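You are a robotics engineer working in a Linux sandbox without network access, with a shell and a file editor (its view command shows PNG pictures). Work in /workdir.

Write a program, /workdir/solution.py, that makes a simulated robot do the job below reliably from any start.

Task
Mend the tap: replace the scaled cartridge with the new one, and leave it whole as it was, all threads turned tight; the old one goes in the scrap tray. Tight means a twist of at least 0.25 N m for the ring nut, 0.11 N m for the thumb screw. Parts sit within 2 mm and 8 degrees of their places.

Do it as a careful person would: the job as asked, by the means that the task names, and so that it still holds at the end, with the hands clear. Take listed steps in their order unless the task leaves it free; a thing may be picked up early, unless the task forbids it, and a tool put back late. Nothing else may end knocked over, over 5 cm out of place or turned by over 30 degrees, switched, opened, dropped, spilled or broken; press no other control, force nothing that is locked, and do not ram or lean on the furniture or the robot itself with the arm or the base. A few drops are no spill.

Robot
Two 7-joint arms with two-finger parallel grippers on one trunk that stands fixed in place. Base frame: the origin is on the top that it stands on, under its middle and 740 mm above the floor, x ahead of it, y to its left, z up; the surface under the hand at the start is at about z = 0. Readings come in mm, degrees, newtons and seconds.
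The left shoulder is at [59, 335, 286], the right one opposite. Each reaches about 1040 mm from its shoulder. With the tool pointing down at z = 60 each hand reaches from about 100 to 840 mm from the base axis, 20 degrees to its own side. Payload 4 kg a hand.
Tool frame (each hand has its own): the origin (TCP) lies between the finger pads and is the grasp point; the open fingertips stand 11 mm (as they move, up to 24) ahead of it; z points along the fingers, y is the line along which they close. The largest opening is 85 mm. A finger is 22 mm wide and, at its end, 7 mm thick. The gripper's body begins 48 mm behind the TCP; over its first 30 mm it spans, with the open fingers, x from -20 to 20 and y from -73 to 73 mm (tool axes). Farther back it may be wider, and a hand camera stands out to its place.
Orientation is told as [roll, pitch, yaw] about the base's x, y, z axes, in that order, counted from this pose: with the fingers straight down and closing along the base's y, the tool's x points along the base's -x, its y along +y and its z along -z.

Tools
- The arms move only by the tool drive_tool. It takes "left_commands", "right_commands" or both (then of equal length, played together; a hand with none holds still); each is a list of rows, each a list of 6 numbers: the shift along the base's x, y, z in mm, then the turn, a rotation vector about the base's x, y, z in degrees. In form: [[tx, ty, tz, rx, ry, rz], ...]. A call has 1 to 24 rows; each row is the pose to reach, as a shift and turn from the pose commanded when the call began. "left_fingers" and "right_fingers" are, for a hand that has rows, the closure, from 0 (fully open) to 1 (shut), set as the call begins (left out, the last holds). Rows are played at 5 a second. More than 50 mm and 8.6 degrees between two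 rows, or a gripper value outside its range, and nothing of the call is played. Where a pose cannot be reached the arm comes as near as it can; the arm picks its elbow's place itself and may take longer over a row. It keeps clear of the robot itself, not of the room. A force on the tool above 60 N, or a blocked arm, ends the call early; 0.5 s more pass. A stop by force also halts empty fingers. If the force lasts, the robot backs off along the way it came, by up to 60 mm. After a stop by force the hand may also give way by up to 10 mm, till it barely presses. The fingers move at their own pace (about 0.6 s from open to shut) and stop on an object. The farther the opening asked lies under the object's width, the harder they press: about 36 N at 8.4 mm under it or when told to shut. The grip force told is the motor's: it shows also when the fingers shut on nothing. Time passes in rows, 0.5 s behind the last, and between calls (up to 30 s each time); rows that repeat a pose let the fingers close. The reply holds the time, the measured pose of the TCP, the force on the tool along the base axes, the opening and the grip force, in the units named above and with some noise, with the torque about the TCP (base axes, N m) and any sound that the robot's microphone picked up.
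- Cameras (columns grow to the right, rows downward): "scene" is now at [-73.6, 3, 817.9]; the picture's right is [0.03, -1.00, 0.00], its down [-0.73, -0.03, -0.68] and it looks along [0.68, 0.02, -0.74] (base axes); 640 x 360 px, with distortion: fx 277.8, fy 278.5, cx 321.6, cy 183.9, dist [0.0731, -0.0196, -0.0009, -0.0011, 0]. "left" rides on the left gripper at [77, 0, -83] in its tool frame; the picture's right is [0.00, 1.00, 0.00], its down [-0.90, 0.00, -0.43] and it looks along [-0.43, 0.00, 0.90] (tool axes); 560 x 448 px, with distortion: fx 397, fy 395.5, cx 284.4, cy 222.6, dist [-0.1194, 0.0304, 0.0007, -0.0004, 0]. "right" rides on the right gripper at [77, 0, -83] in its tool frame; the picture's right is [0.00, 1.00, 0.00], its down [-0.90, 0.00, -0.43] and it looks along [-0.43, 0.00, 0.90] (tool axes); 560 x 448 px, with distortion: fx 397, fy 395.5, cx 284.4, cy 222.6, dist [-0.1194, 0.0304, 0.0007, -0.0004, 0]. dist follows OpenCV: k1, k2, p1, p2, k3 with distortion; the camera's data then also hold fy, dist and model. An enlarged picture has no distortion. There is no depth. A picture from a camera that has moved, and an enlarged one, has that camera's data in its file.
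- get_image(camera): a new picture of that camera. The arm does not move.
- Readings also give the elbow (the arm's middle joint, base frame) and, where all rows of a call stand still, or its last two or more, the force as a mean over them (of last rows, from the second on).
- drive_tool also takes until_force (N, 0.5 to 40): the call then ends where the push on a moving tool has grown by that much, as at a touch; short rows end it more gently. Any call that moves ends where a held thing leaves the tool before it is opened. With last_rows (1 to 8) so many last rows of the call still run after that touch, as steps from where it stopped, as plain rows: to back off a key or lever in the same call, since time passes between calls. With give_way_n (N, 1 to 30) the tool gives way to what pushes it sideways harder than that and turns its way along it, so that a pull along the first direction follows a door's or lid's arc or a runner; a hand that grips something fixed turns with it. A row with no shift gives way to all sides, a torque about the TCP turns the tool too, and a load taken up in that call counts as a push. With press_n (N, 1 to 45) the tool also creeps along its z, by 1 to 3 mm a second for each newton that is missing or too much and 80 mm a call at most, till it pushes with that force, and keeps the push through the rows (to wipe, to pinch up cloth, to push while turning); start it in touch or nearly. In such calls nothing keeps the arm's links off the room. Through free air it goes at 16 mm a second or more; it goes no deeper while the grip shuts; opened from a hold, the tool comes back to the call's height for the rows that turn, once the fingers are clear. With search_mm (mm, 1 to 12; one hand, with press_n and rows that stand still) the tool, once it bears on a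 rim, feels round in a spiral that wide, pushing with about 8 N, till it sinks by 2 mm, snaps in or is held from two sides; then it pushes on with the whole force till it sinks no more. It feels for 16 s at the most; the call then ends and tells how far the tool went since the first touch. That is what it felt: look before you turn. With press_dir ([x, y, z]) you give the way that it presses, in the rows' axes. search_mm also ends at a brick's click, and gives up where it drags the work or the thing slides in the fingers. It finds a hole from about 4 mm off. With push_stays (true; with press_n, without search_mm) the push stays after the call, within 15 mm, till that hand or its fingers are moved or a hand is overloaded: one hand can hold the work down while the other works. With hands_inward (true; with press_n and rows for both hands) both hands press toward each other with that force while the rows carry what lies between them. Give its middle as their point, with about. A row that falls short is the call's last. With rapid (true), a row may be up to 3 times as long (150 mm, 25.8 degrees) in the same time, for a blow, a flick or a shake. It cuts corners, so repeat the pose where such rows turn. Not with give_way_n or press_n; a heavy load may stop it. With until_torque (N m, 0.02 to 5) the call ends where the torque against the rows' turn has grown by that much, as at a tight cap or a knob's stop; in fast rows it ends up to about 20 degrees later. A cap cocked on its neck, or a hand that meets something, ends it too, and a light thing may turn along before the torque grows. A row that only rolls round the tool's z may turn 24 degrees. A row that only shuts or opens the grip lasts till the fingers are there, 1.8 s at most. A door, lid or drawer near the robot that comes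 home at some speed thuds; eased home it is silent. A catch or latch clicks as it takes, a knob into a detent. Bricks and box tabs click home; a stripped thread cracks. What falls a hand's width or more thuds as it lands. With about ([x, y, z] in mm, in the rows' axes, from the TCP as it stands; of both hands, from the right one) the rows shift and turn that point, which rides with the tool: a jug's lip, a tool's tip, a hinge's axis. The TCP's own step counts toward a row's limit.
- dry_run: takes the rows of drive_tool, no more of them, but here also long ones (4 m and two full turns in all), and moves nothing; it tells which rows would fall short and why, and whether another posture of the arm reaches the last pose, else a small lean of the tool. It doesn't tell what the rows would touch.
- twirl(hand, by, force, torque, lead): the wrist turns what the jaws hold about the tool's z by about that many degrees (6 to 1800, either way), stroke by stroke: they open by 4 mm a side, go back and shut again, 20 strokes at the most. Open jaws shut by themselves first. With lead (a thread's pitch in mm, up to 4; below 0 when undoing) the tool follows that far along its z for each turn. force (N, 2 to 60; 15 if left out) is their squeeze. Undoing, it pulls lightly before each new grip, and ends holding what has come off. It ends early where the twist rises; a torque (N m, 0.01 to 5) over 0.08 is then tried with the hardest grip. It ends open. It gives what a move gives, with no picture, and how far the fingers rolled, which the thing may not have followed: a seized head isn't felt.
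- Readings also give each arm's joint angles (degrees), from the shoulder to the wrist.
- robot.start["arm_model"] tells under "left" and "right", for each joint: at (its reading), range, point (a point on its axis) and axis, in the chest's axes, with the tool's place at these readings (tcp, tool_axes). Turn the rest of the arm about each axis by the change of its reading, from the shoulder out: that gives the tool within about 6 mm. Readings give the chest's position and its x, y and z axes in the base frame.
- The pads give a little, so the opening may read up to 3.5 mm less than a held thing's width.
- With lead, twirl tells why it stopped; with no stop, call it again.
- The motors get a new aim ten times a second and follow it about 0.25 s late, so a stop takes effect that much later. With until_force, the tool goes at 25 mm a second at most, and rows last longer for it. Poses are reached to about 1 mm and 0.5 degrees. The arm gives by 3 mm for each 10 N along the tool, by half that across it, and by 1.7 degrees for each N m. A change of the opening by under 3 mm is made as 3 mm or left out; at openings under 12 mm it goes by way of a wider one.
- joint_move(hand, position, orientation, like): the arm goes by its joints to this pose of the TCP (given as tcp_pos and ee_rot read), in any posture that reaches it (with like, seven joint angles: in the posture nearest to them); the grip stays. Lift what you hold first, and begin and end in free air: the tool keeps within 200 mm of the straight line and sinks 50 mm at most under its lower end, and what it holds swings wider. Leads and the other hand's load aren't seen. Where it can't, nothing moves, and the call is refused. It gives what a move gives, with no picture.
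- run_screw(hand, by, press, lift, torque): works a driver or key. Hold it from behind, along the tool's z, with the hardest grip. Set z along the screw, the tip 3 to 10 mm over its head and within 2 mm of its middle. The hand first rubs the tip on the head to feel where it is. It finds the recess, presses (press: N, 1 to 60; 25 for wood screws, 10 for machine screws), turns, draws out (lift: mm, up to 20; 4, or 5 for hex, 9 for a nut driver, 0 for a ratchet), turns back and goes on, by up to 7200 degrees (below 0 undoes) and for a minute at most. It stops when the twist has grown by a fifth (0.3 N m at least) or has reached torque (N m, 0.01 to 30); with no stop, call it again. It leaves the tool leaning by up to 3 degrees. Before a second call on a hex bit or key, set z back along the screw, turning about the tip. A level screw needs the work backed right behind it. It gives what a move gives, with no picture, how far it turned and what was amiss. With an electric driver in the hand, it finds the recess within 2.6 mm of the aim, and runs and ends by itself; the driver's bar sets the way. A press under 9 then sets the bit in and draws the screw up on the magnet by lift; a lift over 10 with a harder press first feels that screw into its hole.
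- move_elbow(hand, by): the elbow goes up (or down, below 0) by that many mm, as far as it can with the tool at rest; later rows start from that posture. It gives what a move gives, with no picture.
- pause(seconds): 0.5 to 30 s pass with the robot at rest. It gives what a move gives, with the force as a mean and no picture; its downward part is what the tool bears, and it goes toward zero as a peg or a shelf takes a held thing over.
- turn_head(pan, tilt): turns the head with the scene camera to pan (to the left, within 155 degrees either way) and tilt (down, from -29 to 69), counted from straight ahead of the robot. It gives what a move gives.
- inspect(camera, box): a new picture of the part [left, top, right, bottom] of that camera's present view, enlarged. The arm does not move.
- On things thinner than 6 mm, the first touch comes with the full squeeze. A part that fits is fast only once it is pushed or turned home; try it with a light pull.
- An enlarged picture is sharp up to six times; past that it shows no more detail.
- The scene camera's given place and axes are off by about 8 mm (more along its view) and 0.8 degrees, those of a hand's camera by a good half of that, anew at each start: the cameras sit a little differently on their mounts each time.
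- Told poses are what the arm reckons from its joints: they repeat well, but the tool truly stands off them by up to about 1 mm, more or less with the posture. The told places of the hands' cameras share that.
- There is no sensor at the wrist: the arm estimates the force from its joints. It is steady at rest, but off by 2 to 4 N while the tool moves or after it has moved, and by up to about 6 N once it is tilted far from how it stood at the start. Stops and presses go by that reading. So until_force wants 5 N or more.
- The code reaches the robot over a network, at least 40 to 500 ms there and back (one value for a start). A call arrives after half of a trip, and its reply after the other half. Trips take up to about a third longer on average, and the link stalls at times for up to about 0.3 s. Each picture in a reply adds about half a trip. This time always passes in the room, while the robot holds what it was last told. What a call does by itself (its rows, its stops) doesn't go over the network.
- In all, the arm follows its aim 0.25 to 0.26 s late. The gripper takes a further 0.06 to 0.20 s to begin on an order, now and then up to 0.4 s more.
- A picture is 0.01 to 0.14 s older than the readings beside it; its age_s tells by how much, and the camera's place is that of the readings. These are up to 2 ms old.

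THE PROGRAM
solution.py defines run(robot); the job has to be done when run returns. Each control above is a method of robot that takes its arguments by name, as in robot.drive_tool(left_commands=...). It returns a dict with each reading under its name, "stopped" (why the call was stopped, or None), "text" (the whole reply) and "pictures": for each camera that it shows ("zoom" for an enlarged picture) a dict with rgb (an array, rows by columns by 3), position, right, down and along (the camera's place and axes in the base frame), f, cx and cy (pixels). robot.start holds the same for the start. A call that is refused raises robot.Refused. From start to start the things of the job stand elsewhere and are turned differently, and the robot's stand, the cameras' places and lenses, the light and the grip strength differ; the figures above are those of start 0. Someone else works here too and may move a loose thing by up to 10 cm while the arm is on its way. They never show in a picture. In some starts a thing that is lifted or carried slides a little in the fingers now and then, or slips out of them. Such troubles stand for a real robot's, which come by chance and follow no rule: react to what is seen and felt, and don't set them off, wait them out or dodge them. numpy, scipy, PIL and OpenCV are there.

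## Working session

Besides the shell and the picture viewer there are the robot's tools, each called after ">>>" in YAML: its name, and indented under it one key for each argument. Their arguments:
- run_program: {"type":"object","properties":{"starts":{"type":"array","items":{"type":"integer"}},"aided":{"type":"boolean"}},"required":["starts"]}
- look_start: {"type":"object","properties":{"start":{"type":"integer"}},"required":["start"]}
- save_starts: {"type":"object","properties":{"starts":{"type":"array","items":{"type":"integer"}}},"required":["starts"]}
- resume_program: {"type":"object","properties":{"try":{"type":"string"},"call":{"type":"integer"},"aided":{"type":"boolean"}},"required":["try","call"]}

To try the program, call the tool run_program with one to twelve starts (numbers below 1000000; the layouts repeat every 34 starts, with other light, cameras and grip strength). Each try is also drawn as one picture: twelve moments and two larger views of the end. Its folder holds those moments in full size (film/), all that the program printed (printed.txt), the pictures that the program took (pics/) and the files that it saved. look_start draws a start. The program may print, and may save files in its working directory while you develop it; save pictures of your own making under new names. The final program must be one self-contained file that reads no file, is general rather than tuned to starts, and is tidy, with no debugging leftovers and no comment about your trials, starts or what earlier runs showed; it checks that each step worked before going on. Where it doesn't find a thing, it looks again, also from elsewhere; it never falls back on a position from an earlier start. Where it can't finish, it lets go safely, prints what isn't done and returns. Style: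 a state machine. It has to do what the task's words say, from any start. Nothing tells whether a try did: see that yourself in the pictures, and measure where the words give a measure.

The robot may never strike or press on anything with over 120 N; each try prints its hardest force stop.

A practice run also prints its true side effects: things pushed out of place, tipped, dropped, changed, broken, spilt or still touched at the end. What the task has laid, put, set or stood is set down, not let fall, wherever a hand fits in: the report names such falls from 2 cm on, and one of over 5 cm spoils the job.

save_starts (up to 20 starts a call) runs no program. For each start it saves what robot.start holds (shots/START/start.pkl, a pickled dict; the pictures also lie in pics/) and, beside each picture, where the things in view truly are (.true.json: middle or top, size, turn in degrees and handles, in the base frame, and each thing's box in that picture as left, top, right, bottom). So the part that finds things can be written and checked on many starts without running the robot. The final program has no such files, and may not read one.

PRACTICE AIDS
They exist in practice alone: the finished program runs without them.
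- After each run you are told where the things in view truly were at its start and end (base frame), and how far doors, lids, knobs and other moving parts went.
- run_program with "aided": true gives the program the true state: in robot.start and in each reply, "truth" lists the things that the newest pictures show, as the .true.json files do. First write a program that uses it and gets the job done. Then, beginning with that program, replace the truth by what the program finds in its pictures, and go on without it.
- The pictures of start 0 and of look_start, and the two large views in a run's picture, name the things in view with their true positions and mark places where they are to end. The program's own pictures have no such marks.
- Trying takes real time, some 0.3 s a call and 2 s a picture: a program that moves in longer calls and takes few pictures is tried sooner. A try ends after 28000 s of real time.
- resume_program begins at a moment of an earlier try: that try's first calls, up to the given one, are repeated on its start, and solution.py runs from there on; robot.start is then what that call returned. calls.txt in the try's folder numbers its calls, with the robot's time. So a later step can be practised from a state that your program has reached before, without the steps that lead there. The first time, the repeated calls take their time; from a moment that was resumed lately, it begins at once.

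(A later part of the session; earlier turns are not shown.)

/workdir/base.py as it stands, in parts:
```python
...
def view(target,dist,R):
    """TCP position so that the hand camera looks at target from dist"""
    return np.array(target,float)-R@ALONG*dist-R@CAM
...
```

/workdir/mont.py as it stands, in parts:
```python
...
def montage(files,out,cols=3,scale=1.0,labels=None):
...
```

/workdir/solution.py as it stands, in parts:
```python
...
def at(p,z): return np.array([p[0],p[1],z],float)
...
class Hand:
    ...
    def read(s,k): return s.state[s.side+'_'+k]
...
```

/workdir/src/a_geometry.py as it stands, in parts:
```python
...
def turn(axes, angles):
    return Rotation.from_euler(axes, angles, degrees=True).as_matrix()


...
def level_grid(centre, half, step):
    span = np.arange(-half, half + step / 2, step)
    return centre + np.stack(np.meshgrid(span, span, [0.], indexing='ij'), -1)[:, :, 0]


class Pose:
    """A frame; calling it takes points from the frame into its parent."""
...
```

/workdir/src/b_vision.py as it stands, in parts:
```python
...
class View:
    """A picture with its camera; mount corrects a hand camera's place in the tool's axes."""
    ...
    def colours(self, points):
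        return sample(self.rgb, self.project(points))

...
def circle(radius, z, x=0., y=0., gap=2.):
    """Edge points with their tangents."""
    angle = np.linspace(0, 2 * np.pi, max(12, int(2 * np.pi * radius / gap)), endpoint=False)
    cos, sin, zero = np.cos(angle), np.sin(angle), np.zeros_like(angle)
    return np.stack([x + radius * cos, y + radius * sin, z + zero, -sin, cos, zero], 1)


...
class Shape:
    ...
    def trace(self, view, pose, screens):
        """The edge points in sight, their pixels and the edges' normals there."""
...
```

```bash
cd /workdir && cat aided.py && cat lib0.py && cat ds.py sc1.py util.py mont.py
```

```text
import numpy as np, pickle
from scipy.spatial.transform import Rotation
DOWN=np.diag([-1.,1,-1]); UP=np.array([0,0,1.])
def rotation(yaw,lean=0.): return Rotation.from_euler('yz',[lean,yaw],degrees=True).as_matrix()@DOWN
def wrap(a,p=360.): return (a+p/2)%p-p/2
def heading(v): return np.degrees(np.arctan2(v[1],v[0]))
def unit(a): return np.array([np.cos(np.radians(a)),np.sin(np.radians(a)),0.])
def tip(w): return np.interp(w,[0,25,40,55,70,85],[24.3,24,22.8,20.1,16.3,11])
def at(p,z): return np.array([p[0],p[1],z],float)
def proj(p,X):
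    d=np.asarray(X,float)-p['position']; x=d@p['right']/(d@p['along']); y=d@p['down']/(d@p['along'])
    k=p['dist']; r=x*x+y*y; s=1+k[0]*r+k[1]*r*r
    return np.array([p['f']*x*s+p['cx'],p['fy']*y*s+p['cy']])
class Slip(Exception): pass
class Hand:
    def __init__(s,robot,side):
        s.robot=robot; s.side=side; s.sign=1 if side=='left' else -1; s.state=robot.start
        s.aim=s.pos; s.aim_rot=s.rot; s.shoulder=np.array([60,335.*s.sign,286]); s.n=0
    def read(s,k): return s.state[s.side+'_'+k]
    pos=property(lambda s:np.array(s.read('tcp_pos'),float))
    rot=property(lambda s:Rotation.from_euler('xyz',s.read('ee_rot'),degrees=True).as_matrix()@DOWN)
    yaw=property(lambda s:s.read('ee_rot')[2]); lean=property(lambda s:s.read('ee_rot')[1])
    width=property(lambda s:s.read('grip_width'))
    def show(s,tag):
        l=s.state; t=l['text']
        print(f"{tag:12} t {l['clock']:.0f} p {s.read('tcp_pos')} r {s.read('ee_rot')} F {s.read('wrist_force')} w {s.width} g {s.read('grasp_force')} j {[round(v) for v in s.read('joint angles')]}", (l['stopped'] or '')[:70], 'heard'+t.split('heard')[1][:20] if 'heard' in t else '', l.get('fingers rolled',''))
    def call(s,name,**k):
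        s.state=o=getattr(s.robot,name)(**k)
        if name!='drive_tool': s.aim=s.pos; s.aim_rot=s.rot
        return o
    def drive(s,poses,width=None,**k):
        rows=[[*map(float,p-s.aim),*map(float,Rotation.from_matrix(R@s.aim_rot.T).as_rotvec(degrees=True))] for p,R in poses]
        if width is not None: k[s.side+'_fingers']=float(np.clip(1-width/85,0,1))
        o=s.call('drive_tool',**{s.side+'_commands':rows},**k)
        load=np.linalg.norm(s.read('wrist_force'))>6
        if o['stopped'] or 'press_n' in k or 'out of reach' in o['text']:
            s.aim=s.pos-(0.3*s.read('wrist_force')[2]*UP if load else 0); s.aim_rot=s.rot
            if 'out of reach' in o['text']: s.show('SHORT'); print(o['text'].split('\n')[-1])
        else:
            s.aim,s.aim_rot=poses[-1]
            if not load:
                s.aim=s.aim+0.3*(s.pos-s.aim)
                s.aim_rot=Rotation.from_rotvec(0.3*Rotation.from_matrix(s.rot@s.aim_rot.T).as_rotvec()).as_matrix()@s.aim_rot
        if o['stopped'] and 'as much as was asked' not in o['stopped']:
            s.show('STOP'); print(o['stopped'])
            if 'left the tool' in o['stopped']: raise Slip
        return o
    def wrist(s,p,yaw):
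        now=s.read('joint angles')[6]
        return wrap(now-s.sign*(yaw-s.yaw-wrap(heading(p-s.shoulder)-heading(s.pos-s.shoulder))))
    def move(s,p=None,yaw=None,lean=0.,step=40,width=None,**k):
        p0=s.aim; p=p0 if p is None else np.asarray(p,float); y0=s.yaw; l0=s.lean
        if yaw is None: turn=0
        else:
            turn=wrap(yaw-y0)
            if abs(turn)>20:
                j=s.read('joint angles')[6]-s.sign*(turn-wrap(heading(p-s.shoulder)-heading(s.pos-s.shoulder)))
                turn+=s.sign*(j-wrap(j))
        n=max(1,int(np.ceil(max(np.linalg.norm(p-p0)/step,np.hypot(turn,lean-l0)/7.5))))
        poses=[(p0+(p-p0)*f,rotation(y0+turn*f,l0+(lean-l0)*f)) for f in np.arange(1,n+1)/n]
        poses.append(poses[-1])
        for i in range(0,len(poses),24):
            o=s.drive(poses[i:i+24],width,**k); width=None
            if o['stopped']: break
        return o
    def grip(s,w): return s.drive([(s.aim,s.aim_rot)]*4,w)
    def roll(s,turn,width,sink=0.,**k):
        n=int(np.ceil(abs(turn)/23)); p=s.aim-sink*UP; R=s.aim_rot
        poses=[(s.aim,R)]*4+[(p,R)]+[(p,Rotation.from_euler('z',turn*i/n,degrees=True).as_matrix()@R) for i in range(1,n+1)]
        return s.drive(poses,width,**k)
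    def press(s,f,rows=6,**k): return s.drive([(s.aim,s.aim_rot)]*rows,press_n=f,**k)
    def shot(s,tag,X=None,half=45,cam=None):
        cam=cam or s.side
        o=s.robot.get_image(camera=cam); p=o['pictures'][cam]; T={t['name']:t for t in o.get('truth',[])}
        rec=dict(full=p,truth=T,pos=s.pos,rot=s.rot,width=s.width,side=s.side,tag=tag)
        if X is not None:
            X=T[X]['centre'] if isinstance(X,str) and X in T else X
            if not isinstance(X,str):
                u=proj(p,X); r=half*p['f']/((np.array(X)-p['position'])@p['along'])
                box=[max(0,u[0]-1.25*r),max(0,u[1]-r),min(560,u[0]+1.25*r),min(448,u[1]+r)]
                if box[2]>box[0]+20 and box[3]>box[1]+20: rec['zoom']=s.robot.inspect(camera=cam,box=[int(v) for v in box])['pictures']['zoom']
        s.n+=1; pickle.dump(rec,open(f'd{s.n:03d}_{tag}.pkl','wb'))
        return T
def brief(t): return (t['centre'],t['yaw'],t['tilt']) if t else None
def run(robot):
    T={t['name']:t for t in robot.start['truth']}
    tap=at(T['dome cover']['centre'],0); ty=T['mixer handle']['yaw']; spout=ty-90
    h=Hand(robot,'left' if tap[1]>100 else 'right'); other=Hand(robot,'right' if h.side=='left' else 'left')
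    other.move([300,other.sign*max(330,other.sign*tap[1]+330),420],other.yaw)
    def best(p,yaws): return min(yaws,key=lambda y:abs(h.wrist(p,y)))
    def hop(p,yaw,z=240,lean=0):
        if h.pos[2]<z-5: h.move(at(h.aim,z),h.yaw,h.lean)
        h.move(at(p,z),yaw,lean)
    y0=best(tap,[spout,spout+180]); print('yaw',y0)
    hop(tap,y0,280); h.grip(85); h.shot('scene',cam='scene')
    for d,z in ((0,280),(100,230),(-100,230),(0,225)):
        h.move(at(tap,z),y0+d); h.shot('cal',at(tap,32),85)
    h.show('cal')
    def tilt_ok(t): return t and t['tilt']<15
    spots=[]
    things=[(at(T['new cartridge']['centre'],0),95),(at(T['cartridge holder']['centre'],0),110),(at(T['scrap']['top'],0),140),(tap,170),(tap+90*unit(spout),95)]
    def spot(lever=False):
        C=[tap+[i,j,0] for i in range(-400,401,10) for j in range(-400,401,10)]
        C=[c for c in C if 275<np.linalg.norm((c-h.shoulder)[:2])<620 and c[0]>150 and (c-tap)@unit(spout)>0 and all(np.linalg.norm(c-q)>r and (not lever or np.linalg.norm(c+70*unit(spout)-q)>r-30) for q,r in things)]
        c=min(C,key=lambda c:np.linalg.norm(c-tap)); things.append((c,100))
        if lever: things.append((c+70*unit(spout),80))
        return c
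    def park(name,tag,z,lever=False):
        assert abs(h.width-dict(handle=38,dome=51,nut=44)[tag])<2
        c=spot(lever); h.move(at(tap,225),y0); print('   held',brief(h.shot(tag+'_out',name).get(name)))
        hop(c,y0,225); h.move(at(c,z+25),y0); print('   held',brief(h.shot(tag+'_low').get(name)))
        h.move(at(c,z-12),y0,step=2,until_force=6); h.show('park '+tag); h.grip(h.width+22); h.move(at(c,140),y0)
        print('   parked',c,brief(h.shot(tag+'_parked',name,65 if lever else 45).get(name)))
        hop(tap,y0,225)
        return c
    ymid=h.yaw+h.sign*h.read('joint angles')[6]; print('mid',ymid)
    def undo(name,w,z,turns):
        h.move(at(tap,z),ymid-100)
        for k in range(14):
            h.roll(200,0); h.show('undo'); print(h.read('torque'))
            if (k+1)*200>=turns*360:
                o=h.move(at(tap,z+6),step=1.5,until_force=8); h.show('try')
                if not o['stopped']: return
                h.move(at(tap,z))
            h.roll(-200,w+10); h.move(at(tap,z),ymid-100)
        raise Slip
    def fetch(name,tag,c,w,z,yaw=None):
        hop(c,y0,225)
        for k in range(3):
            h.move(at(c,150),y0); t=h.shot(tag+'_look',name,65 if tag=='handle' else 45).get(name)
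            if t is None: t=h.shot('scene',cam='scene').get(name)
            p=at(t['centre'],0)-(33.5*unit(t['yaw']-90) if tag=='handle' else 0)
            print('   look',c,brief(t),'MOVED' if np.linalg.norm(p-c)>5 else '')
            near=np.linalg.norm(p-c)<10; c=p
            if near: break
        if not tilt_ok(t): raise Slip
        y=y0 if tag not in('handle','new') else best(c,[t['yaw']-90,t['yaw']+90])
        lean=0
        if tag=='new':
            rad=heading(c-h.shoulder); d=np.linalg.norm((c-h.shoulder)[:2]); lean=np.degrees(np.arcsin(max(0,245-d)/309))
            if lean>0:
                y=best(c,[rad,rad+180]); lean*=np.cos(np.radians(y-rad))
            elif np.linalg.norm(c-tap)<170:
                v=c-tap-np.clip((c-tap)@unit(spout),0,110)*unit(spout); y=heading(v)+180
        h.move(at(c,170),y,lean,width=w+24); h.move(at(c,z+25)-h.rot[:,2]*0,y,lean)
        h.move(at(c,z)+np.tan(np.radians(lean))*unit(y)*18,y,lean,step=5,until_force=15); h.grip(0); h.show('pick '+tag)
        h.move(at(h.aim,z+40),y,lean); print('   held',brief(h.shot(tag+'_up',name).get(name)))
        yt=y0 if tag not in('handle','new') else best(tap,[y-t['yaw']+ty+k for k in ((0,) if tag=='handle' else (0,180))])
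        hop(tap,yt,225,lean); t=h.shot(tag+'_over',name).get(name); print('   held',brief(t))
        p=at(t['centre'],0)-(33.5*unit(t['yaw']-90) if tag=='handle' else 0)
        off=at(h.pos,0)-p
        if np.linalg.norm(off)<1.2: off*=0
        return tap+off,yt,lean
    def tight(name,w,z,turns,torque):
        h.grip(w+10); h.move(at(tap,z),ymid+100)
        for k in range(int(turns*360/200)+2):
            h.roll(-200,0,1.); h.show('tighten'); print(h.read('torque'))
            h.roll(200,w+10); h.move(at(tap,z),ymid+100)
            if k>=int(turns*360/200)-2 or k==0: print('   ',brief(h.shot('turn').get(name)))
        h.move(at(tap,z),ymid+30)
        o=h.call('twirl',hand=h.side,by=120,force=36,lead=0,torque=torque); h.show('twirl'); print('   ',brief(h.shot('turn').get(name)))
    def height(w,z):
        h.move(at(tap,z+tip(w)+6),y0); h.grip(w); h.move(at(tap,z+tip(w)-4),y0,step=1.5,until_force=5); a=h.pos[2]; h.press(8,4); print('height',z,a-tip(w),h.pos[2]-tip(w),h.read('wrist_force'))
        h.move(at(tap,z+tip(w)+8),y0)
    try:
        height(8,181); h.grip(34); undo('thumb screw',20,193.5,4.2)
        h.move(at(tap,190),h.yaw,step=1,until_force=5); h.show('rest'); h.grip(60); h.move(at(tap,205),y0)
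        h.move(at(tap,174.5),y0); h.grip(0); h.show('handle')
        h.move(at(tap,200),y0,step=3); h.show('lifted')
        hs=park('mixer handle','handle',26,True); h.shot('tap_dome',at(tap,146))
        h.grip(75); h.move(at(tap,141.5),y0); h.grip(0); h.move(at(tap,165),y0,step=1.5,until_force=40); h.show('dome')
        ds=park('dome cover','dome',26); h.shot('tap_nut',at(tap,140))
        height(28,138); h.grip(60); undo('ring nut',44,143.5,3.2); h.move(at(tap,200),h.yaw,step=5)
        ns=park('ring nut','nut',26); h.shot('tap_old',at(tap,140))
        h.grip(45); h.move(at(tap,158),y0); h.grip(0); h.move(at(tap,185),y0,step=1.5,until_force=40); h.show('old'); h.move(at(tap,225),y0,step=3); h.show('old')
        t=h.shot('old_out','scaled cartridge'); print('   held',brief(t.get('scaled cartridge')))
        t=h.shot('scene',cam='scene'); tray=at(t['scrap']['top'],0); print('tray',tray,T['scrap']['top'])
        d=np.linalg.norm((tray-h.shoulder)[:2]); lean=0; y=y0; goal=tray
        if d>700:
            rad=heading(tray-h.shoulder); lean=-np.degrees(np.arcsin((d+22-690)/370)); y=rad; goal=tray+22*unit(t['scrap']['yaw'])
            if abs(h.wrist(tray,rad+180))<abs(h.wrist(tray,rad)): y=rad+180; lean=-lean
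        R=rotation(y,lean); p=at(goal,4+15*abs(np.sin(np.radians(lean))))-R[:,2]*64
        h.move(at((p+tap)/2,225),y,lean); h.move(p+[0,0,60],y,lean); h.move(p+[0,0,15],y,lean); h.shot('tray_low')
        h.move(p-[0,0,10],y,lean,step=2,until_force=6); h.show('tray'); h.grip(40); h.move(h.aim-R[:,2]*50+[0,0,50],y,lean)
        print('   scrap',brief(h.shot('tray_done').get('scaled cartridge')))
        h.move(at((p+tap)/2,225),y,lean); hop(tap,y0,225); h.shot('tap_bore',at(tap,130))
        p,y,lean=fetch('new cartridge','new',at(T['new cartridge']['centre'],0),21,65)
        h.move(at(p,206),y,lean); h.move(at(p,175),y,lean,step=2,until_force=6); h.show('new touch')
        h.press(30,8,press_dir=[0,0,-1]); h.show('press'); h.press(42,8,press_dir=[0,0,-1]); h.show('press'); h.move(h.pos,y,lean); h.grip(45); hop(tap,y0,225)
        print('   seated',brief(h.shot('tap_new',at(tap,140)).get('new cartridge')))
        p,y,_=fetch('ring nut','nut',ns,44,26)
        h.move(at(p,195),y); h.move(at(p,140),y,step=2,until_force=6); h.show('nut touch'); tight('ring nut',44,144,3,.35); height(28,138); hop(tap,y0,225)
        print('   seated',brief(h.shot('tap_nut',at(tap,140)).get('ring nut')))
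        p,y,_=fetch('dome cover','dome',ds,51,26)
        h.move(at(p,195),y); h.move(at(p,138),y,step=2,until_force=6); h.show('dome touch'); h.grip(70); h.move(at(tap,180),y); h.grip(25)
        h.move(at(tap,160),y,step=1.5,until_force=6); h.show('dome top')
        for f in (20,32,45):
            o=h.press(f); h.show(f'press {f}')
            if 'heard' in o['text']: break
        hop(tap,y0,225); print('   seated',brief(h.shot('tap_dome',at(tap,146)).get('dome cover')))
        p,y,_=fetch('mixer handle','handle',hs,38,26)
        h.move(at(p,198),y); h.move(at(p,170),y,step=1.5,until_force=6); h.show('handle touch'); h.grip(60); h.move(at(tap,196),y); h.grip(36)
        tight('thumb screw',20,194,4,.15); height(8,181); hop(tap,y0,260); t=h.shot('tap_end',at(tap,170),65); print('   end',[brief(t.get(n)) for n in ('thumb screw','mixer handle','dome cover')])
    except (Slip,AssertionError):
        h.call('pause',seconds=2); t=h.shot('dropped'); t.update(h.shot('scene',cam='scene')); print({k:brief(v) for k,v in t.items() if 'centre' in v})
import numpy as np, pickle
from scipy.spatial.transform import Rotation
DOWN=np.diag([-1.,1,-1]); UP=np.array([0,0,1.])
def rotation(yaw,lean=0.): return Rotation.from_euler('yz',[lean,yaw],degrees=True).as_matrix()@DOWN
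def wrap(a,p=360.): return (a+p/2)%p-p/2
def heading(v): return np.degrees(np.arctan2(v[1],v[0]))
def unit(a): return np.array([np.cos(np.radians(a)),np.sin(np.radians(a)),0.])
def tip(w): return np.interp(w,[0,25,40,55,70,85],[24.3,24,22.8,20.1,16.3,11])
def at(p,z): return np.array([p[0],p[1],z],float)
def proj(p,X):
    d=np.asarray(X,float)-p['position']; x=d@p['right']/(d@p['along']); y=d@p['down']/(d@p['along'])
    k=p['dist']; r=x*x+y*y; s=1+k[0]*r+k[1]*r*r
    return np.array([p['f']*x*s+p['cx'],p['fy']*y*s+p['cy']])
class Slip(Exception): pass
class Hand:
    def __init__(s,robot,side):
        s.robot=robot; s.side=side; s.sign=1 if side=='left' else -1; s.state=robot.start
        s.aim=s.pos; s.aim_rot=s.rot; s.shoulder=np.array([60,335.*s.sign,286]); s.n=0
    def read(s,k): return s.state[s.side+'_'+k]
    pos=property(lambda s:np.array(s.read('tcp_pos'),float))
    rot=property(lambda s:Rotation.from_euler('xyz',s.read('ee_rot'),degrees=True).as_matrix()@DOWN)
    yaw=property(lambda s:s.read('ee_rot')[2]); lean=property(lambda s:s.read('ee_rot')[1])
    width=property(lambda s:s.read('grip_width'))
    def show(s,tag):
        l=s.state; t=l['text']
        print(f"{tag:12} t {l['clock']:.0f} p {s.read('tcp_pos')} r {s.read('ee_rot')} F {s.read('wrist_force')} w {s.width} g {s.read('grasp_force')} j {[round(v) for v in s.read('joint angles')]}", (l['stopped'] or '')[:70], 'heard'+t.split('heard')[1][:20] if 'heard' in t else '', l.get('fingers rolled',''))
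    def call(s,name,**k):
        s.state=o=getattr(s.robot,name)(**k)
        if name!='drive_tool': s.aim=s.pos; s.aim_rot=s.rot
        return o
    def drive(s,poses,width=None,**k):
        rows=[[*map(float,p-s.aim),*map(float,Rotation.from_matrix(R@s.aim_rot.T).as_rotvec(degrees=True))] for p,R in poses]
        if width is not None: k[s.side+'_fingers']=float(np.clip(1-width/85,0,1))
        o=s.call('drive_tool',**{s.side+'_commands':rows},**k)
        load=np.linalg.norm(s.read('wrist_force'))>6
        if o['stopped'] or 'press_n' in k or 'out of reach' in o['text']:
            s.aim=s.pos-(0.3*s.read('wrist_force')[2]*UP if load else 0); s.aim_rot=s.rot
            if 'out of reach' in o['text']: s.show('SHORT'); print(o['text'].split('\n')[-1])
        else:
            s.aim,s.aim_rot=poses[-1]
            if not load:
                s.aim=s.aim+0.3*(s.pos-s.aim)
                s.aim_rot=Rotation.from_rotvec(0.3*Rotation.from_matrix(s.rot@s.aim_rot.T).as_rotvec()).as_matrix()@s.aim_rot
        if o['stopped'] and 'as much as was asked' not in o['stopped']:
            s.show('STOP'); print(o['stopped'])
            if 'left the tool' in o['stopped']: raise Slip
        return o
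    def wrist(s,p,yaw):
        now=s.read('joint angles')[6]
        return wrap(now-s.sign*(yaw-s.yaw-wrap(heading(p-s.shoulder)-heading(s.pos-s.shoulder))))
    def move(s,p=None,yaw=None,lean=0.,step=40,width=None,**k):
        p0=s.aim; p=p0 if p is None else np.asarray(p,float); y0=s.yaw; l0=s.lean
        if yaw is None: turn=0
        else:
            turn=wrap(yaw-y0)
            if abs(turn)>20:
                j=s.read('joint angles')[6]-s.sign*(turn-wrap(heading(p-s.shoulder)-heading(s.pos-s.shoulder)))
                turn+=s.sign*(j-wrap(j))
        n=max(1,int(np.ceil(max(np.linalg.norm(p-p0)/step,np.hypot(turn,lean-l0)/7.5))))
        poses=[(p0+(p-p0)*f,rotation(y0+turn*f,l0+(lean-l0)*f)) for f in np.arange(1,n+1)/n]
        poses.append(poses[-1])
        for i in range(0,len(poses),24):
            o=s.drive(poses[i:i+24],width,**k); width=None
            if o['stopped']: break
        return o
    def grip(s,w): return s.drive([(s.aim,s.aim_rot)]*4,w)
    def roll(s,turn,width,sink=0.,**k):
        n=int(np.ceil(abs(turn)/23)); p=s.aim-sink*UP; R=s.aim_rot
        poses=[(s.aim,R)]*4+[(p,R)]+[(p,Rotation.from_euler('z',turn*i/n,degrees=True).as_matrix()@R) for i in range(1,n+1)]
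        return s.drive(poses,width,**k)
    def press(s,f,rows=6,**k): return s.drive([(s.aim,s.aim_rot)]*rows,press_n=f,**k)
    def shot(s,tag,X=None,half=45,cam=None):
        cam=cam or s.side
        o=s.robot.get_image(camera=cam); p=o['pictures'][cam]; T={t['name']:t for t in o.get('truth',[])}
        rec=dict(full=p,truth=T,pos=s.pos,rot=s.rot,width=s.width,side=s.side,tag=tag)
        if X is not None:
            X=T[X]['centre'] if isinstance(X,str) and X in T else X
            if not isinstance(X,str):
                u=proj(p,X); r=half*p['f']/((np.array(X)-p['position'])@p['along'])
                box=[max(0,u[0]-1.25*r),max(0,u[1]-r),min(560,u[0]+1.25*r),min(448,u[1]+r)]
                if box[2]>box[0]+20 and box[3]>box[1]+20: rec['zoom']=s.robot.inspect(camera=cam,box=[int(v) for v in box])['pictures']['zoom']
        s.n+=1; pickle.dump(rec,open(f'd{s.n:03d}_{tag}.pkl','wb'))
        return T
def brief(t): return (t['centre'],t['yaw'],t['tilt']) if t else None
from util import *
from mont import montage
import glob,sys
def recs(run,pat=''): return [(f,load(f)) for f in sorted(glob.glob(f'runs/{run}/d*{pat}*.pkl'))]
if __name__=='__main__':
    R=recs(sys.argv[1]); a,b=int(sys.argv[2]),int(sys.argv[3]); key=sys.argv[4]
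    R=[r for r in R[a:b] if key in r[1]]
    montage([r[key]['rgb'] for f,r in R],'my/m.png',4,float(sys.argv[5]),labels=[f.split('/')[-1] for f,r in R])
from ds import *
from vis import *
import json
def start(s):
    d=pickle.load(open(f'shots/{s}/start.pkl','rb')); T={}
    for f in glob.glob(f'shots/{s}/pics/*.true.json'):
        for t in json.load(open(f))['things']: T[t['name']]=t
    return d,T
def tappose(T):
    t=T.get('dome cover') or T['thumb screw']; return Pose(at(t['centre'],0),turn('z',T['mixer handle']['yaw']-90))
if __name__=='__main__':
  ims=[]
  for s in range(34):
    d,T=start(s); v=View(d['pictures']['scene']); tap=tappose(T)
    im,g=v.top_down(np.array([500,0,0.]),750,5); ims.append(im[::-1,::-1])
    L=np.log(v.rgb.astype(np.float32)+8); C=np.stack([L[...,0]-L[...,1],L[...,1]-L[...,2]],-1)
    def col(c,half,key,q):
        _,g=v.top_down(np.array(c,float),half,2); x=sample(C,v.project(g)).reshape(-1,2); k=x@np.array(key); return np.round(np.median(x[k>=np.quantile(k,q)],0).astype(float),2)
    print(s,'bench',col(tap(np.array([200,0,0.])),100,(0,0),0),'wood',col(at(tap.origin,36),60,(1,1),.6),'red',col(T['scrap']['top'],40,(1,0),.5) if 'scrap' in T else '', 'blue',col(at(T['new cartridge']['centre'],20),25,(-1,-1),.85) if 'new cartridge' in T else '',d['head pan, tilt'])
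  montage(ims,'my/m.png',7,.95)
import json, numpy as np, cv2, pickle
from PIL import Image
from base import *
def load(f):
    if f.endswith('.pkl'): return pickle.load(open(f,'rb'))
    p=json.load(open(f[:-4]+'.json'))
    p={k:(np.array(v) if isinstance(v,list) else v) for k,v in p.items()}
    p['rgb']=np.array(Image.open(f).convert('RGB')); return p
def ray(p,u):
    K=np.array([[p['f'],0,p['cx']],[0,p.get('fy',p['f']),p['cy']],[0,0,1.]])
    n=cv2.undistortPoints(np.array(u,float).reshape(-1,1,2),K,np.array(p.get('dist',[0]*5),float)).reshape(-1,2)
    d=n[:,:1]*p['right']+n[:,1:]*p['down']+p['along']; d/=np.linalg.norm(d,axis=1,keepdims=True)
    return d[0] if np.ndim(u)==1 else d
def onz(p,u,z):
    d=ray(p,u); return p['position']+d*((z-p['position'][2])/d[...,2:])
def tri(obs):
    A=np.zeros((3,3));B=np.zeros(3)
    for p,u in obs:
        d=ray(p,u);M=np.eye(3)-np.outer(d,d);A+=M;B+=M@p['position']
    X=np.linalg.solve(A,B); return X,[np.round(proj(p,X)-u,1) for p,u in obs]
import sys, numpy as np
from PIL import Image, ImageDraw
def montage(files,out,cols=3,scale=1.0,labels=None):
    ims=[f if isinstance(f,Image.Image) else (Image.fromarray(f) if isinstance(f,np.ndarray) else Image.open(f).convert('RGB')) for f in files]
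    ims=[i.resize((int(i.width*scale),int(i.height*scale)),Image.LANCZOS) if scale!=1 else i for i in ims]
    w=max(i.width for i in ims);h=max(i.height for i in ims)
    rows=(len(ims)+cols-1)//cols
    M=Image.new('RGB',(w*cols,h*rows))
    for k,i in enumerate(ims):
        M.paste(i,((k%cols)*w,(k//cols)*h))
        l=labels[k] if labels else (str(files[k])[-28:] if isinstance(files[k],str) else str(k))
        ImageDraw.Draw(M).text(((k%cols)*w+3,(k//cols)*h+3),l,fill=(255,255,0))
    M.save(out)
if __name__=='__main__':
    montage(sys.argv[4:],sys.argv[1],int(sys.argv[2]),float(sys.argv[3]))
```

View /workdir/start0/pics/000_scene.png

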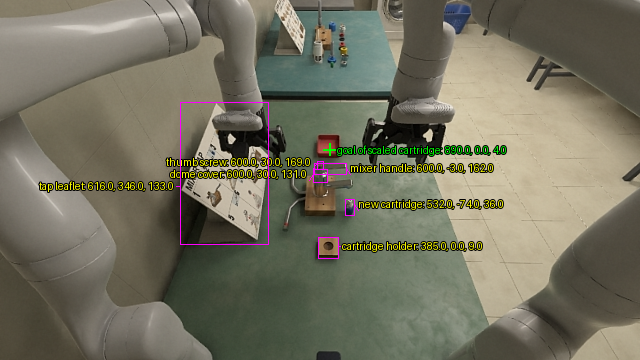

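```bash
cd /workdir && cat cal2.py | head -60; mkdir -p dev; cat > build.sh <<'EOF'
#!/bin/bash
# build.sh [extra files...] : concatenates src into solution.py
cd /workdir
python3 - "$@" <<'PY'
import sys,glob
parts=[open(f).read().rstrip('\n') for f in sorted(glob.glob('src/[a-z]_*.py'))]
open('core.py','w').write('\n\n\n'.join(parts)+'\n')
extra=[open(f).read().rstrip('\n') for f in sys.argv[1:] if f!='-n']
if '-n' not in sys.argv: open('solution.py','w').write('\n\n\n'.join(parts+extra)+'\n')
PY
EOF
chmod +x build.sh; ./build.sh -n; cat > t0.py <<'EOF'
from core import *
import pickle,glob,json
from mont import montage
def load(f): return pickle.load(open(f,'rb'))
def recs(run,pat=''): return [(f,load(f)) for f in sorted(glob.glob(f'runs/{run}/d*{pat}*.pkl'))]
def start(s):
    d=pickle.load(open(f'shots/{s}/start.pkl','rb')); T={}
    for f in glob.glob(f'shots/{s}/pics/*.true.json'):
        for t in json.load(open(f))['things']: T[t['name']]=t
    return d,T
def tappose(T):
    t=T.get('dome cover') or T['thumb screw']; return Pose(at(t['centre'],0),turn('z',T['mixer handle']['yaw']-90))
def draw(view,shape,pose,screens=(),im=None,col=(0,255,0),k=1):
    im=cv2.resize(view.rgb,None,fx=k,fy=k,interpolation=cv2.INTER_CUBIC) if im is None else im
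    _,px,_=shape.trace(view,pose,screens)
    for u in px: cv2.circle(im,tuple(int(v) for v in np.round(((u+.5)*k-.5)*16)),10,col,-1,cv2.LINE_AA,4)
    return im
EOF
cat > t1.py <<'EOF'
from t0 import *
ims=[];L=[]
for s in (0,1,2,3,5,7,12,15,20,26,29,30):
    d,T=start(s); v=View(d['pictures']['scene']); tap=tappose(T)
    g=level_grid(np.array([500,0,0.]),700,3); ims.append(np.ascontiguousarray(v.colours(g)[::-1,::-1])); L.append(str(s))
montage(ims,'my/m.png',4,1,labels=L)
EOF
python3 t1.py
```

```text
from cal1 import *
data=pickle.load(open('my/cal.pkl','rb'))
runs=sorted({d[0] for d in data})
def pts(g):
    L,W,sx,sy,hx,hy,zt,zs,rd,rs,rh,zd=g
    a=outline(-55,55,-85,85,0,gap=5,corner=8); a[:,0]*=W/55; a[:,1]*=L/85; a[:,2]=zt
    def c(r,z,x,y,r0,gap): e=circle(r0,z,0,0,gap); e[:,:2]=e[:,:2]*r/r0+[x,y]; return e
    return np.vstack([a]+[c(rs,zs,i*sy,j*sx,3.9,2) for i in(-1,1) for j in(-1,1)]+[c(rh,zt,hx,j*hy,3,1.5) for j in(-1,1)]+[c(rd,zd,0,0,7,1.5)])
g0=np.array([85,55,73,42.5,12.5,58,32,33,7.2,3.9,3,181.]); x=np.r_[g0,np.zeros(10*len(runs))]
S0=tapshape()
for it,reach in enumerate((1.5,1.2,1,.8,.6,.6)):
    S=Shape([pts(x[:12])],S0.rounds,S0.boxes); M=[]
    for run,v,p,tap in data:
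        k=12+10*runs.index(run)
        if it: v.remount(x[k:k+6]); p=tap.nudged(np.r_[x[k+6:k+9],0,0,x[k+9]])
        m=match(v,S,p,reach); idx=[np.argmin(np.linalg.norm(S.edges[:,:3]-q,axis=1)) for q in m[0]]; M.append((idx,m))
    def res(x):
        P=pts(x[:12])[:,:3]; out=[(x[11]-181)*10,(x[0]-85)*100]
        for (run,v,p,tap),(idx,m) in zip(data,M):
            k=12+10*runs.index(run); v.remount(x[k:k+6]); p=tap.nudged(np.r_[x[k+6:k+9],0,0,x[k+9]])
            out.append(misses(v,p,(P[idx],*m[1:]),10 if it==0 else reach/2)*(10 if it==0 else 1)); out.append(x[k+8]*10); out.append(x[k+9]*20)
        return np.hstack(out)
    x=least_squares(res,x,max_nfev=12).x
    print(np.round(x[:12],2))
for i,r in enumerate(runs): print(r,np.round(x[12+10*i:22+10*i],2))
pickle.dump({r:x[12+10*i:18+10*i] for i,r in enumerate(runs)},open('my/mounts.pkl','wb'))
```

View /workdir/my/m.png

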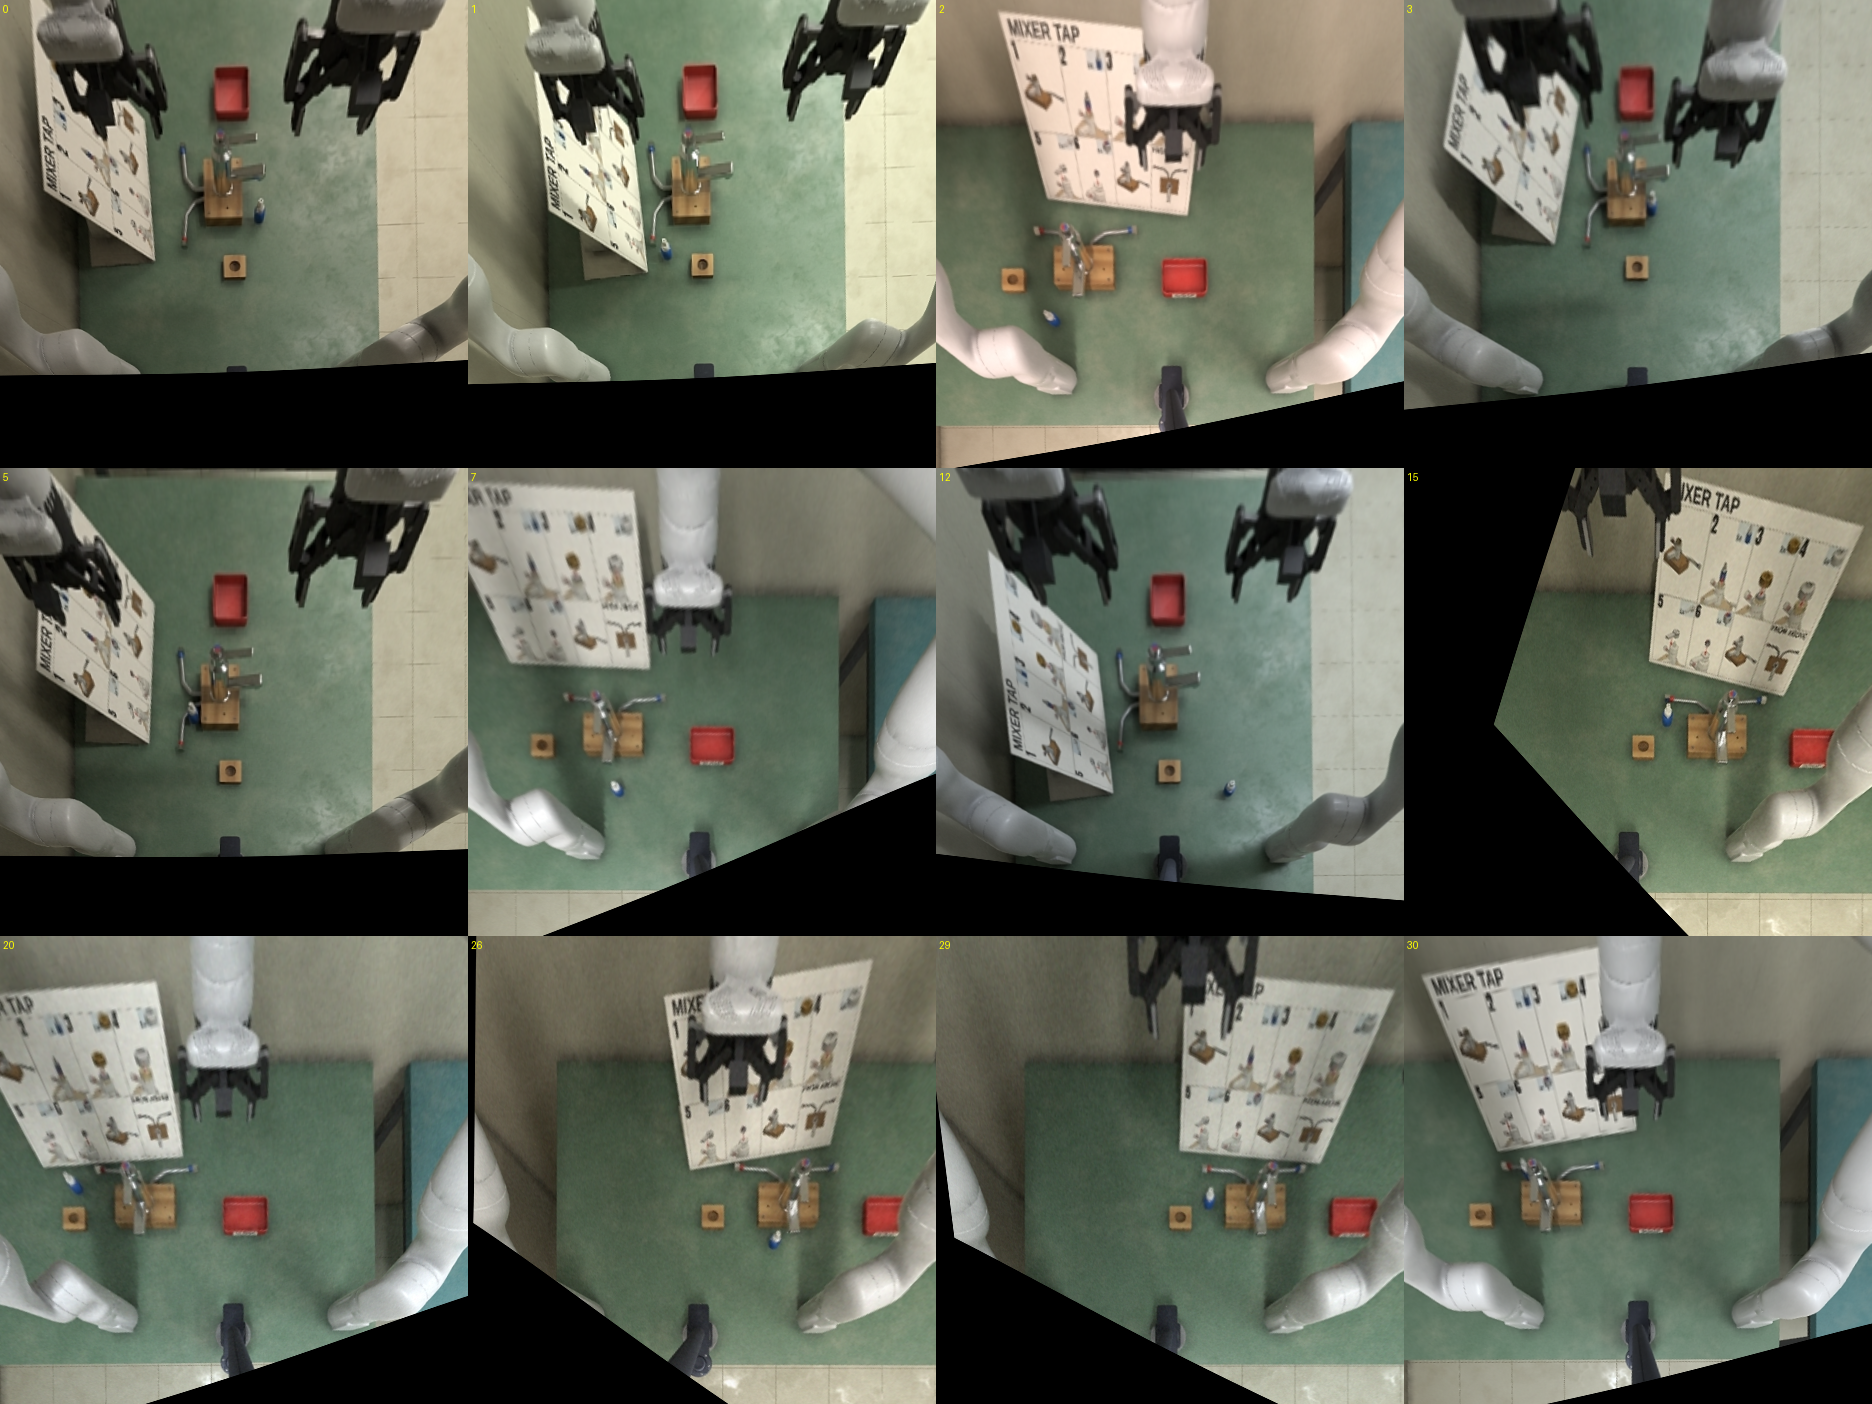

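```bash
cd /workdir && ls runs/017_start3/*.pkl | xargs -n1 basename | tr '\n' ' '; cat > t2.py <<'EOF'
from t0 import *
ims=[];L=[]
for run in ('017_start3','017_start26'):
  for f,r in recs(run):
    if any(k in f for k in ('handle_look','dome_look','nut_look','new_look','new_up','new_over','tap_new','tap_old','nut_over','handle_over','tap_bore','tap_dome')) and 'zoom' in r:
        if r['tag']+run not in L: ims.append(r['zoom']['rgb']); L.append(r['tag']+run)
print(ims[0].shape)
montage(ims,'my/m.png',6,.42,labels=L)
EOF
python3 t2.py
```

```text
d001_scene.pkl d002_cal.pkl d003_cal.pkl d004_cal.pkl d005_cal.pkl d006_handle_out.pkl d007_handle_low.pkl d008_handle_parked.pkl d009_tap_dome.pkl d010_dome_out.pkl d011_dome_low.pkl d012_dome_parked.pkl d013_tap_nut.pkl d014_nut_out.pkl d015_nut_low.pkl d016_nut_parked.pkl d017_tap_old.pkl d018_old_out.pkl d019_scene.pkl (445, 560, 3)
```

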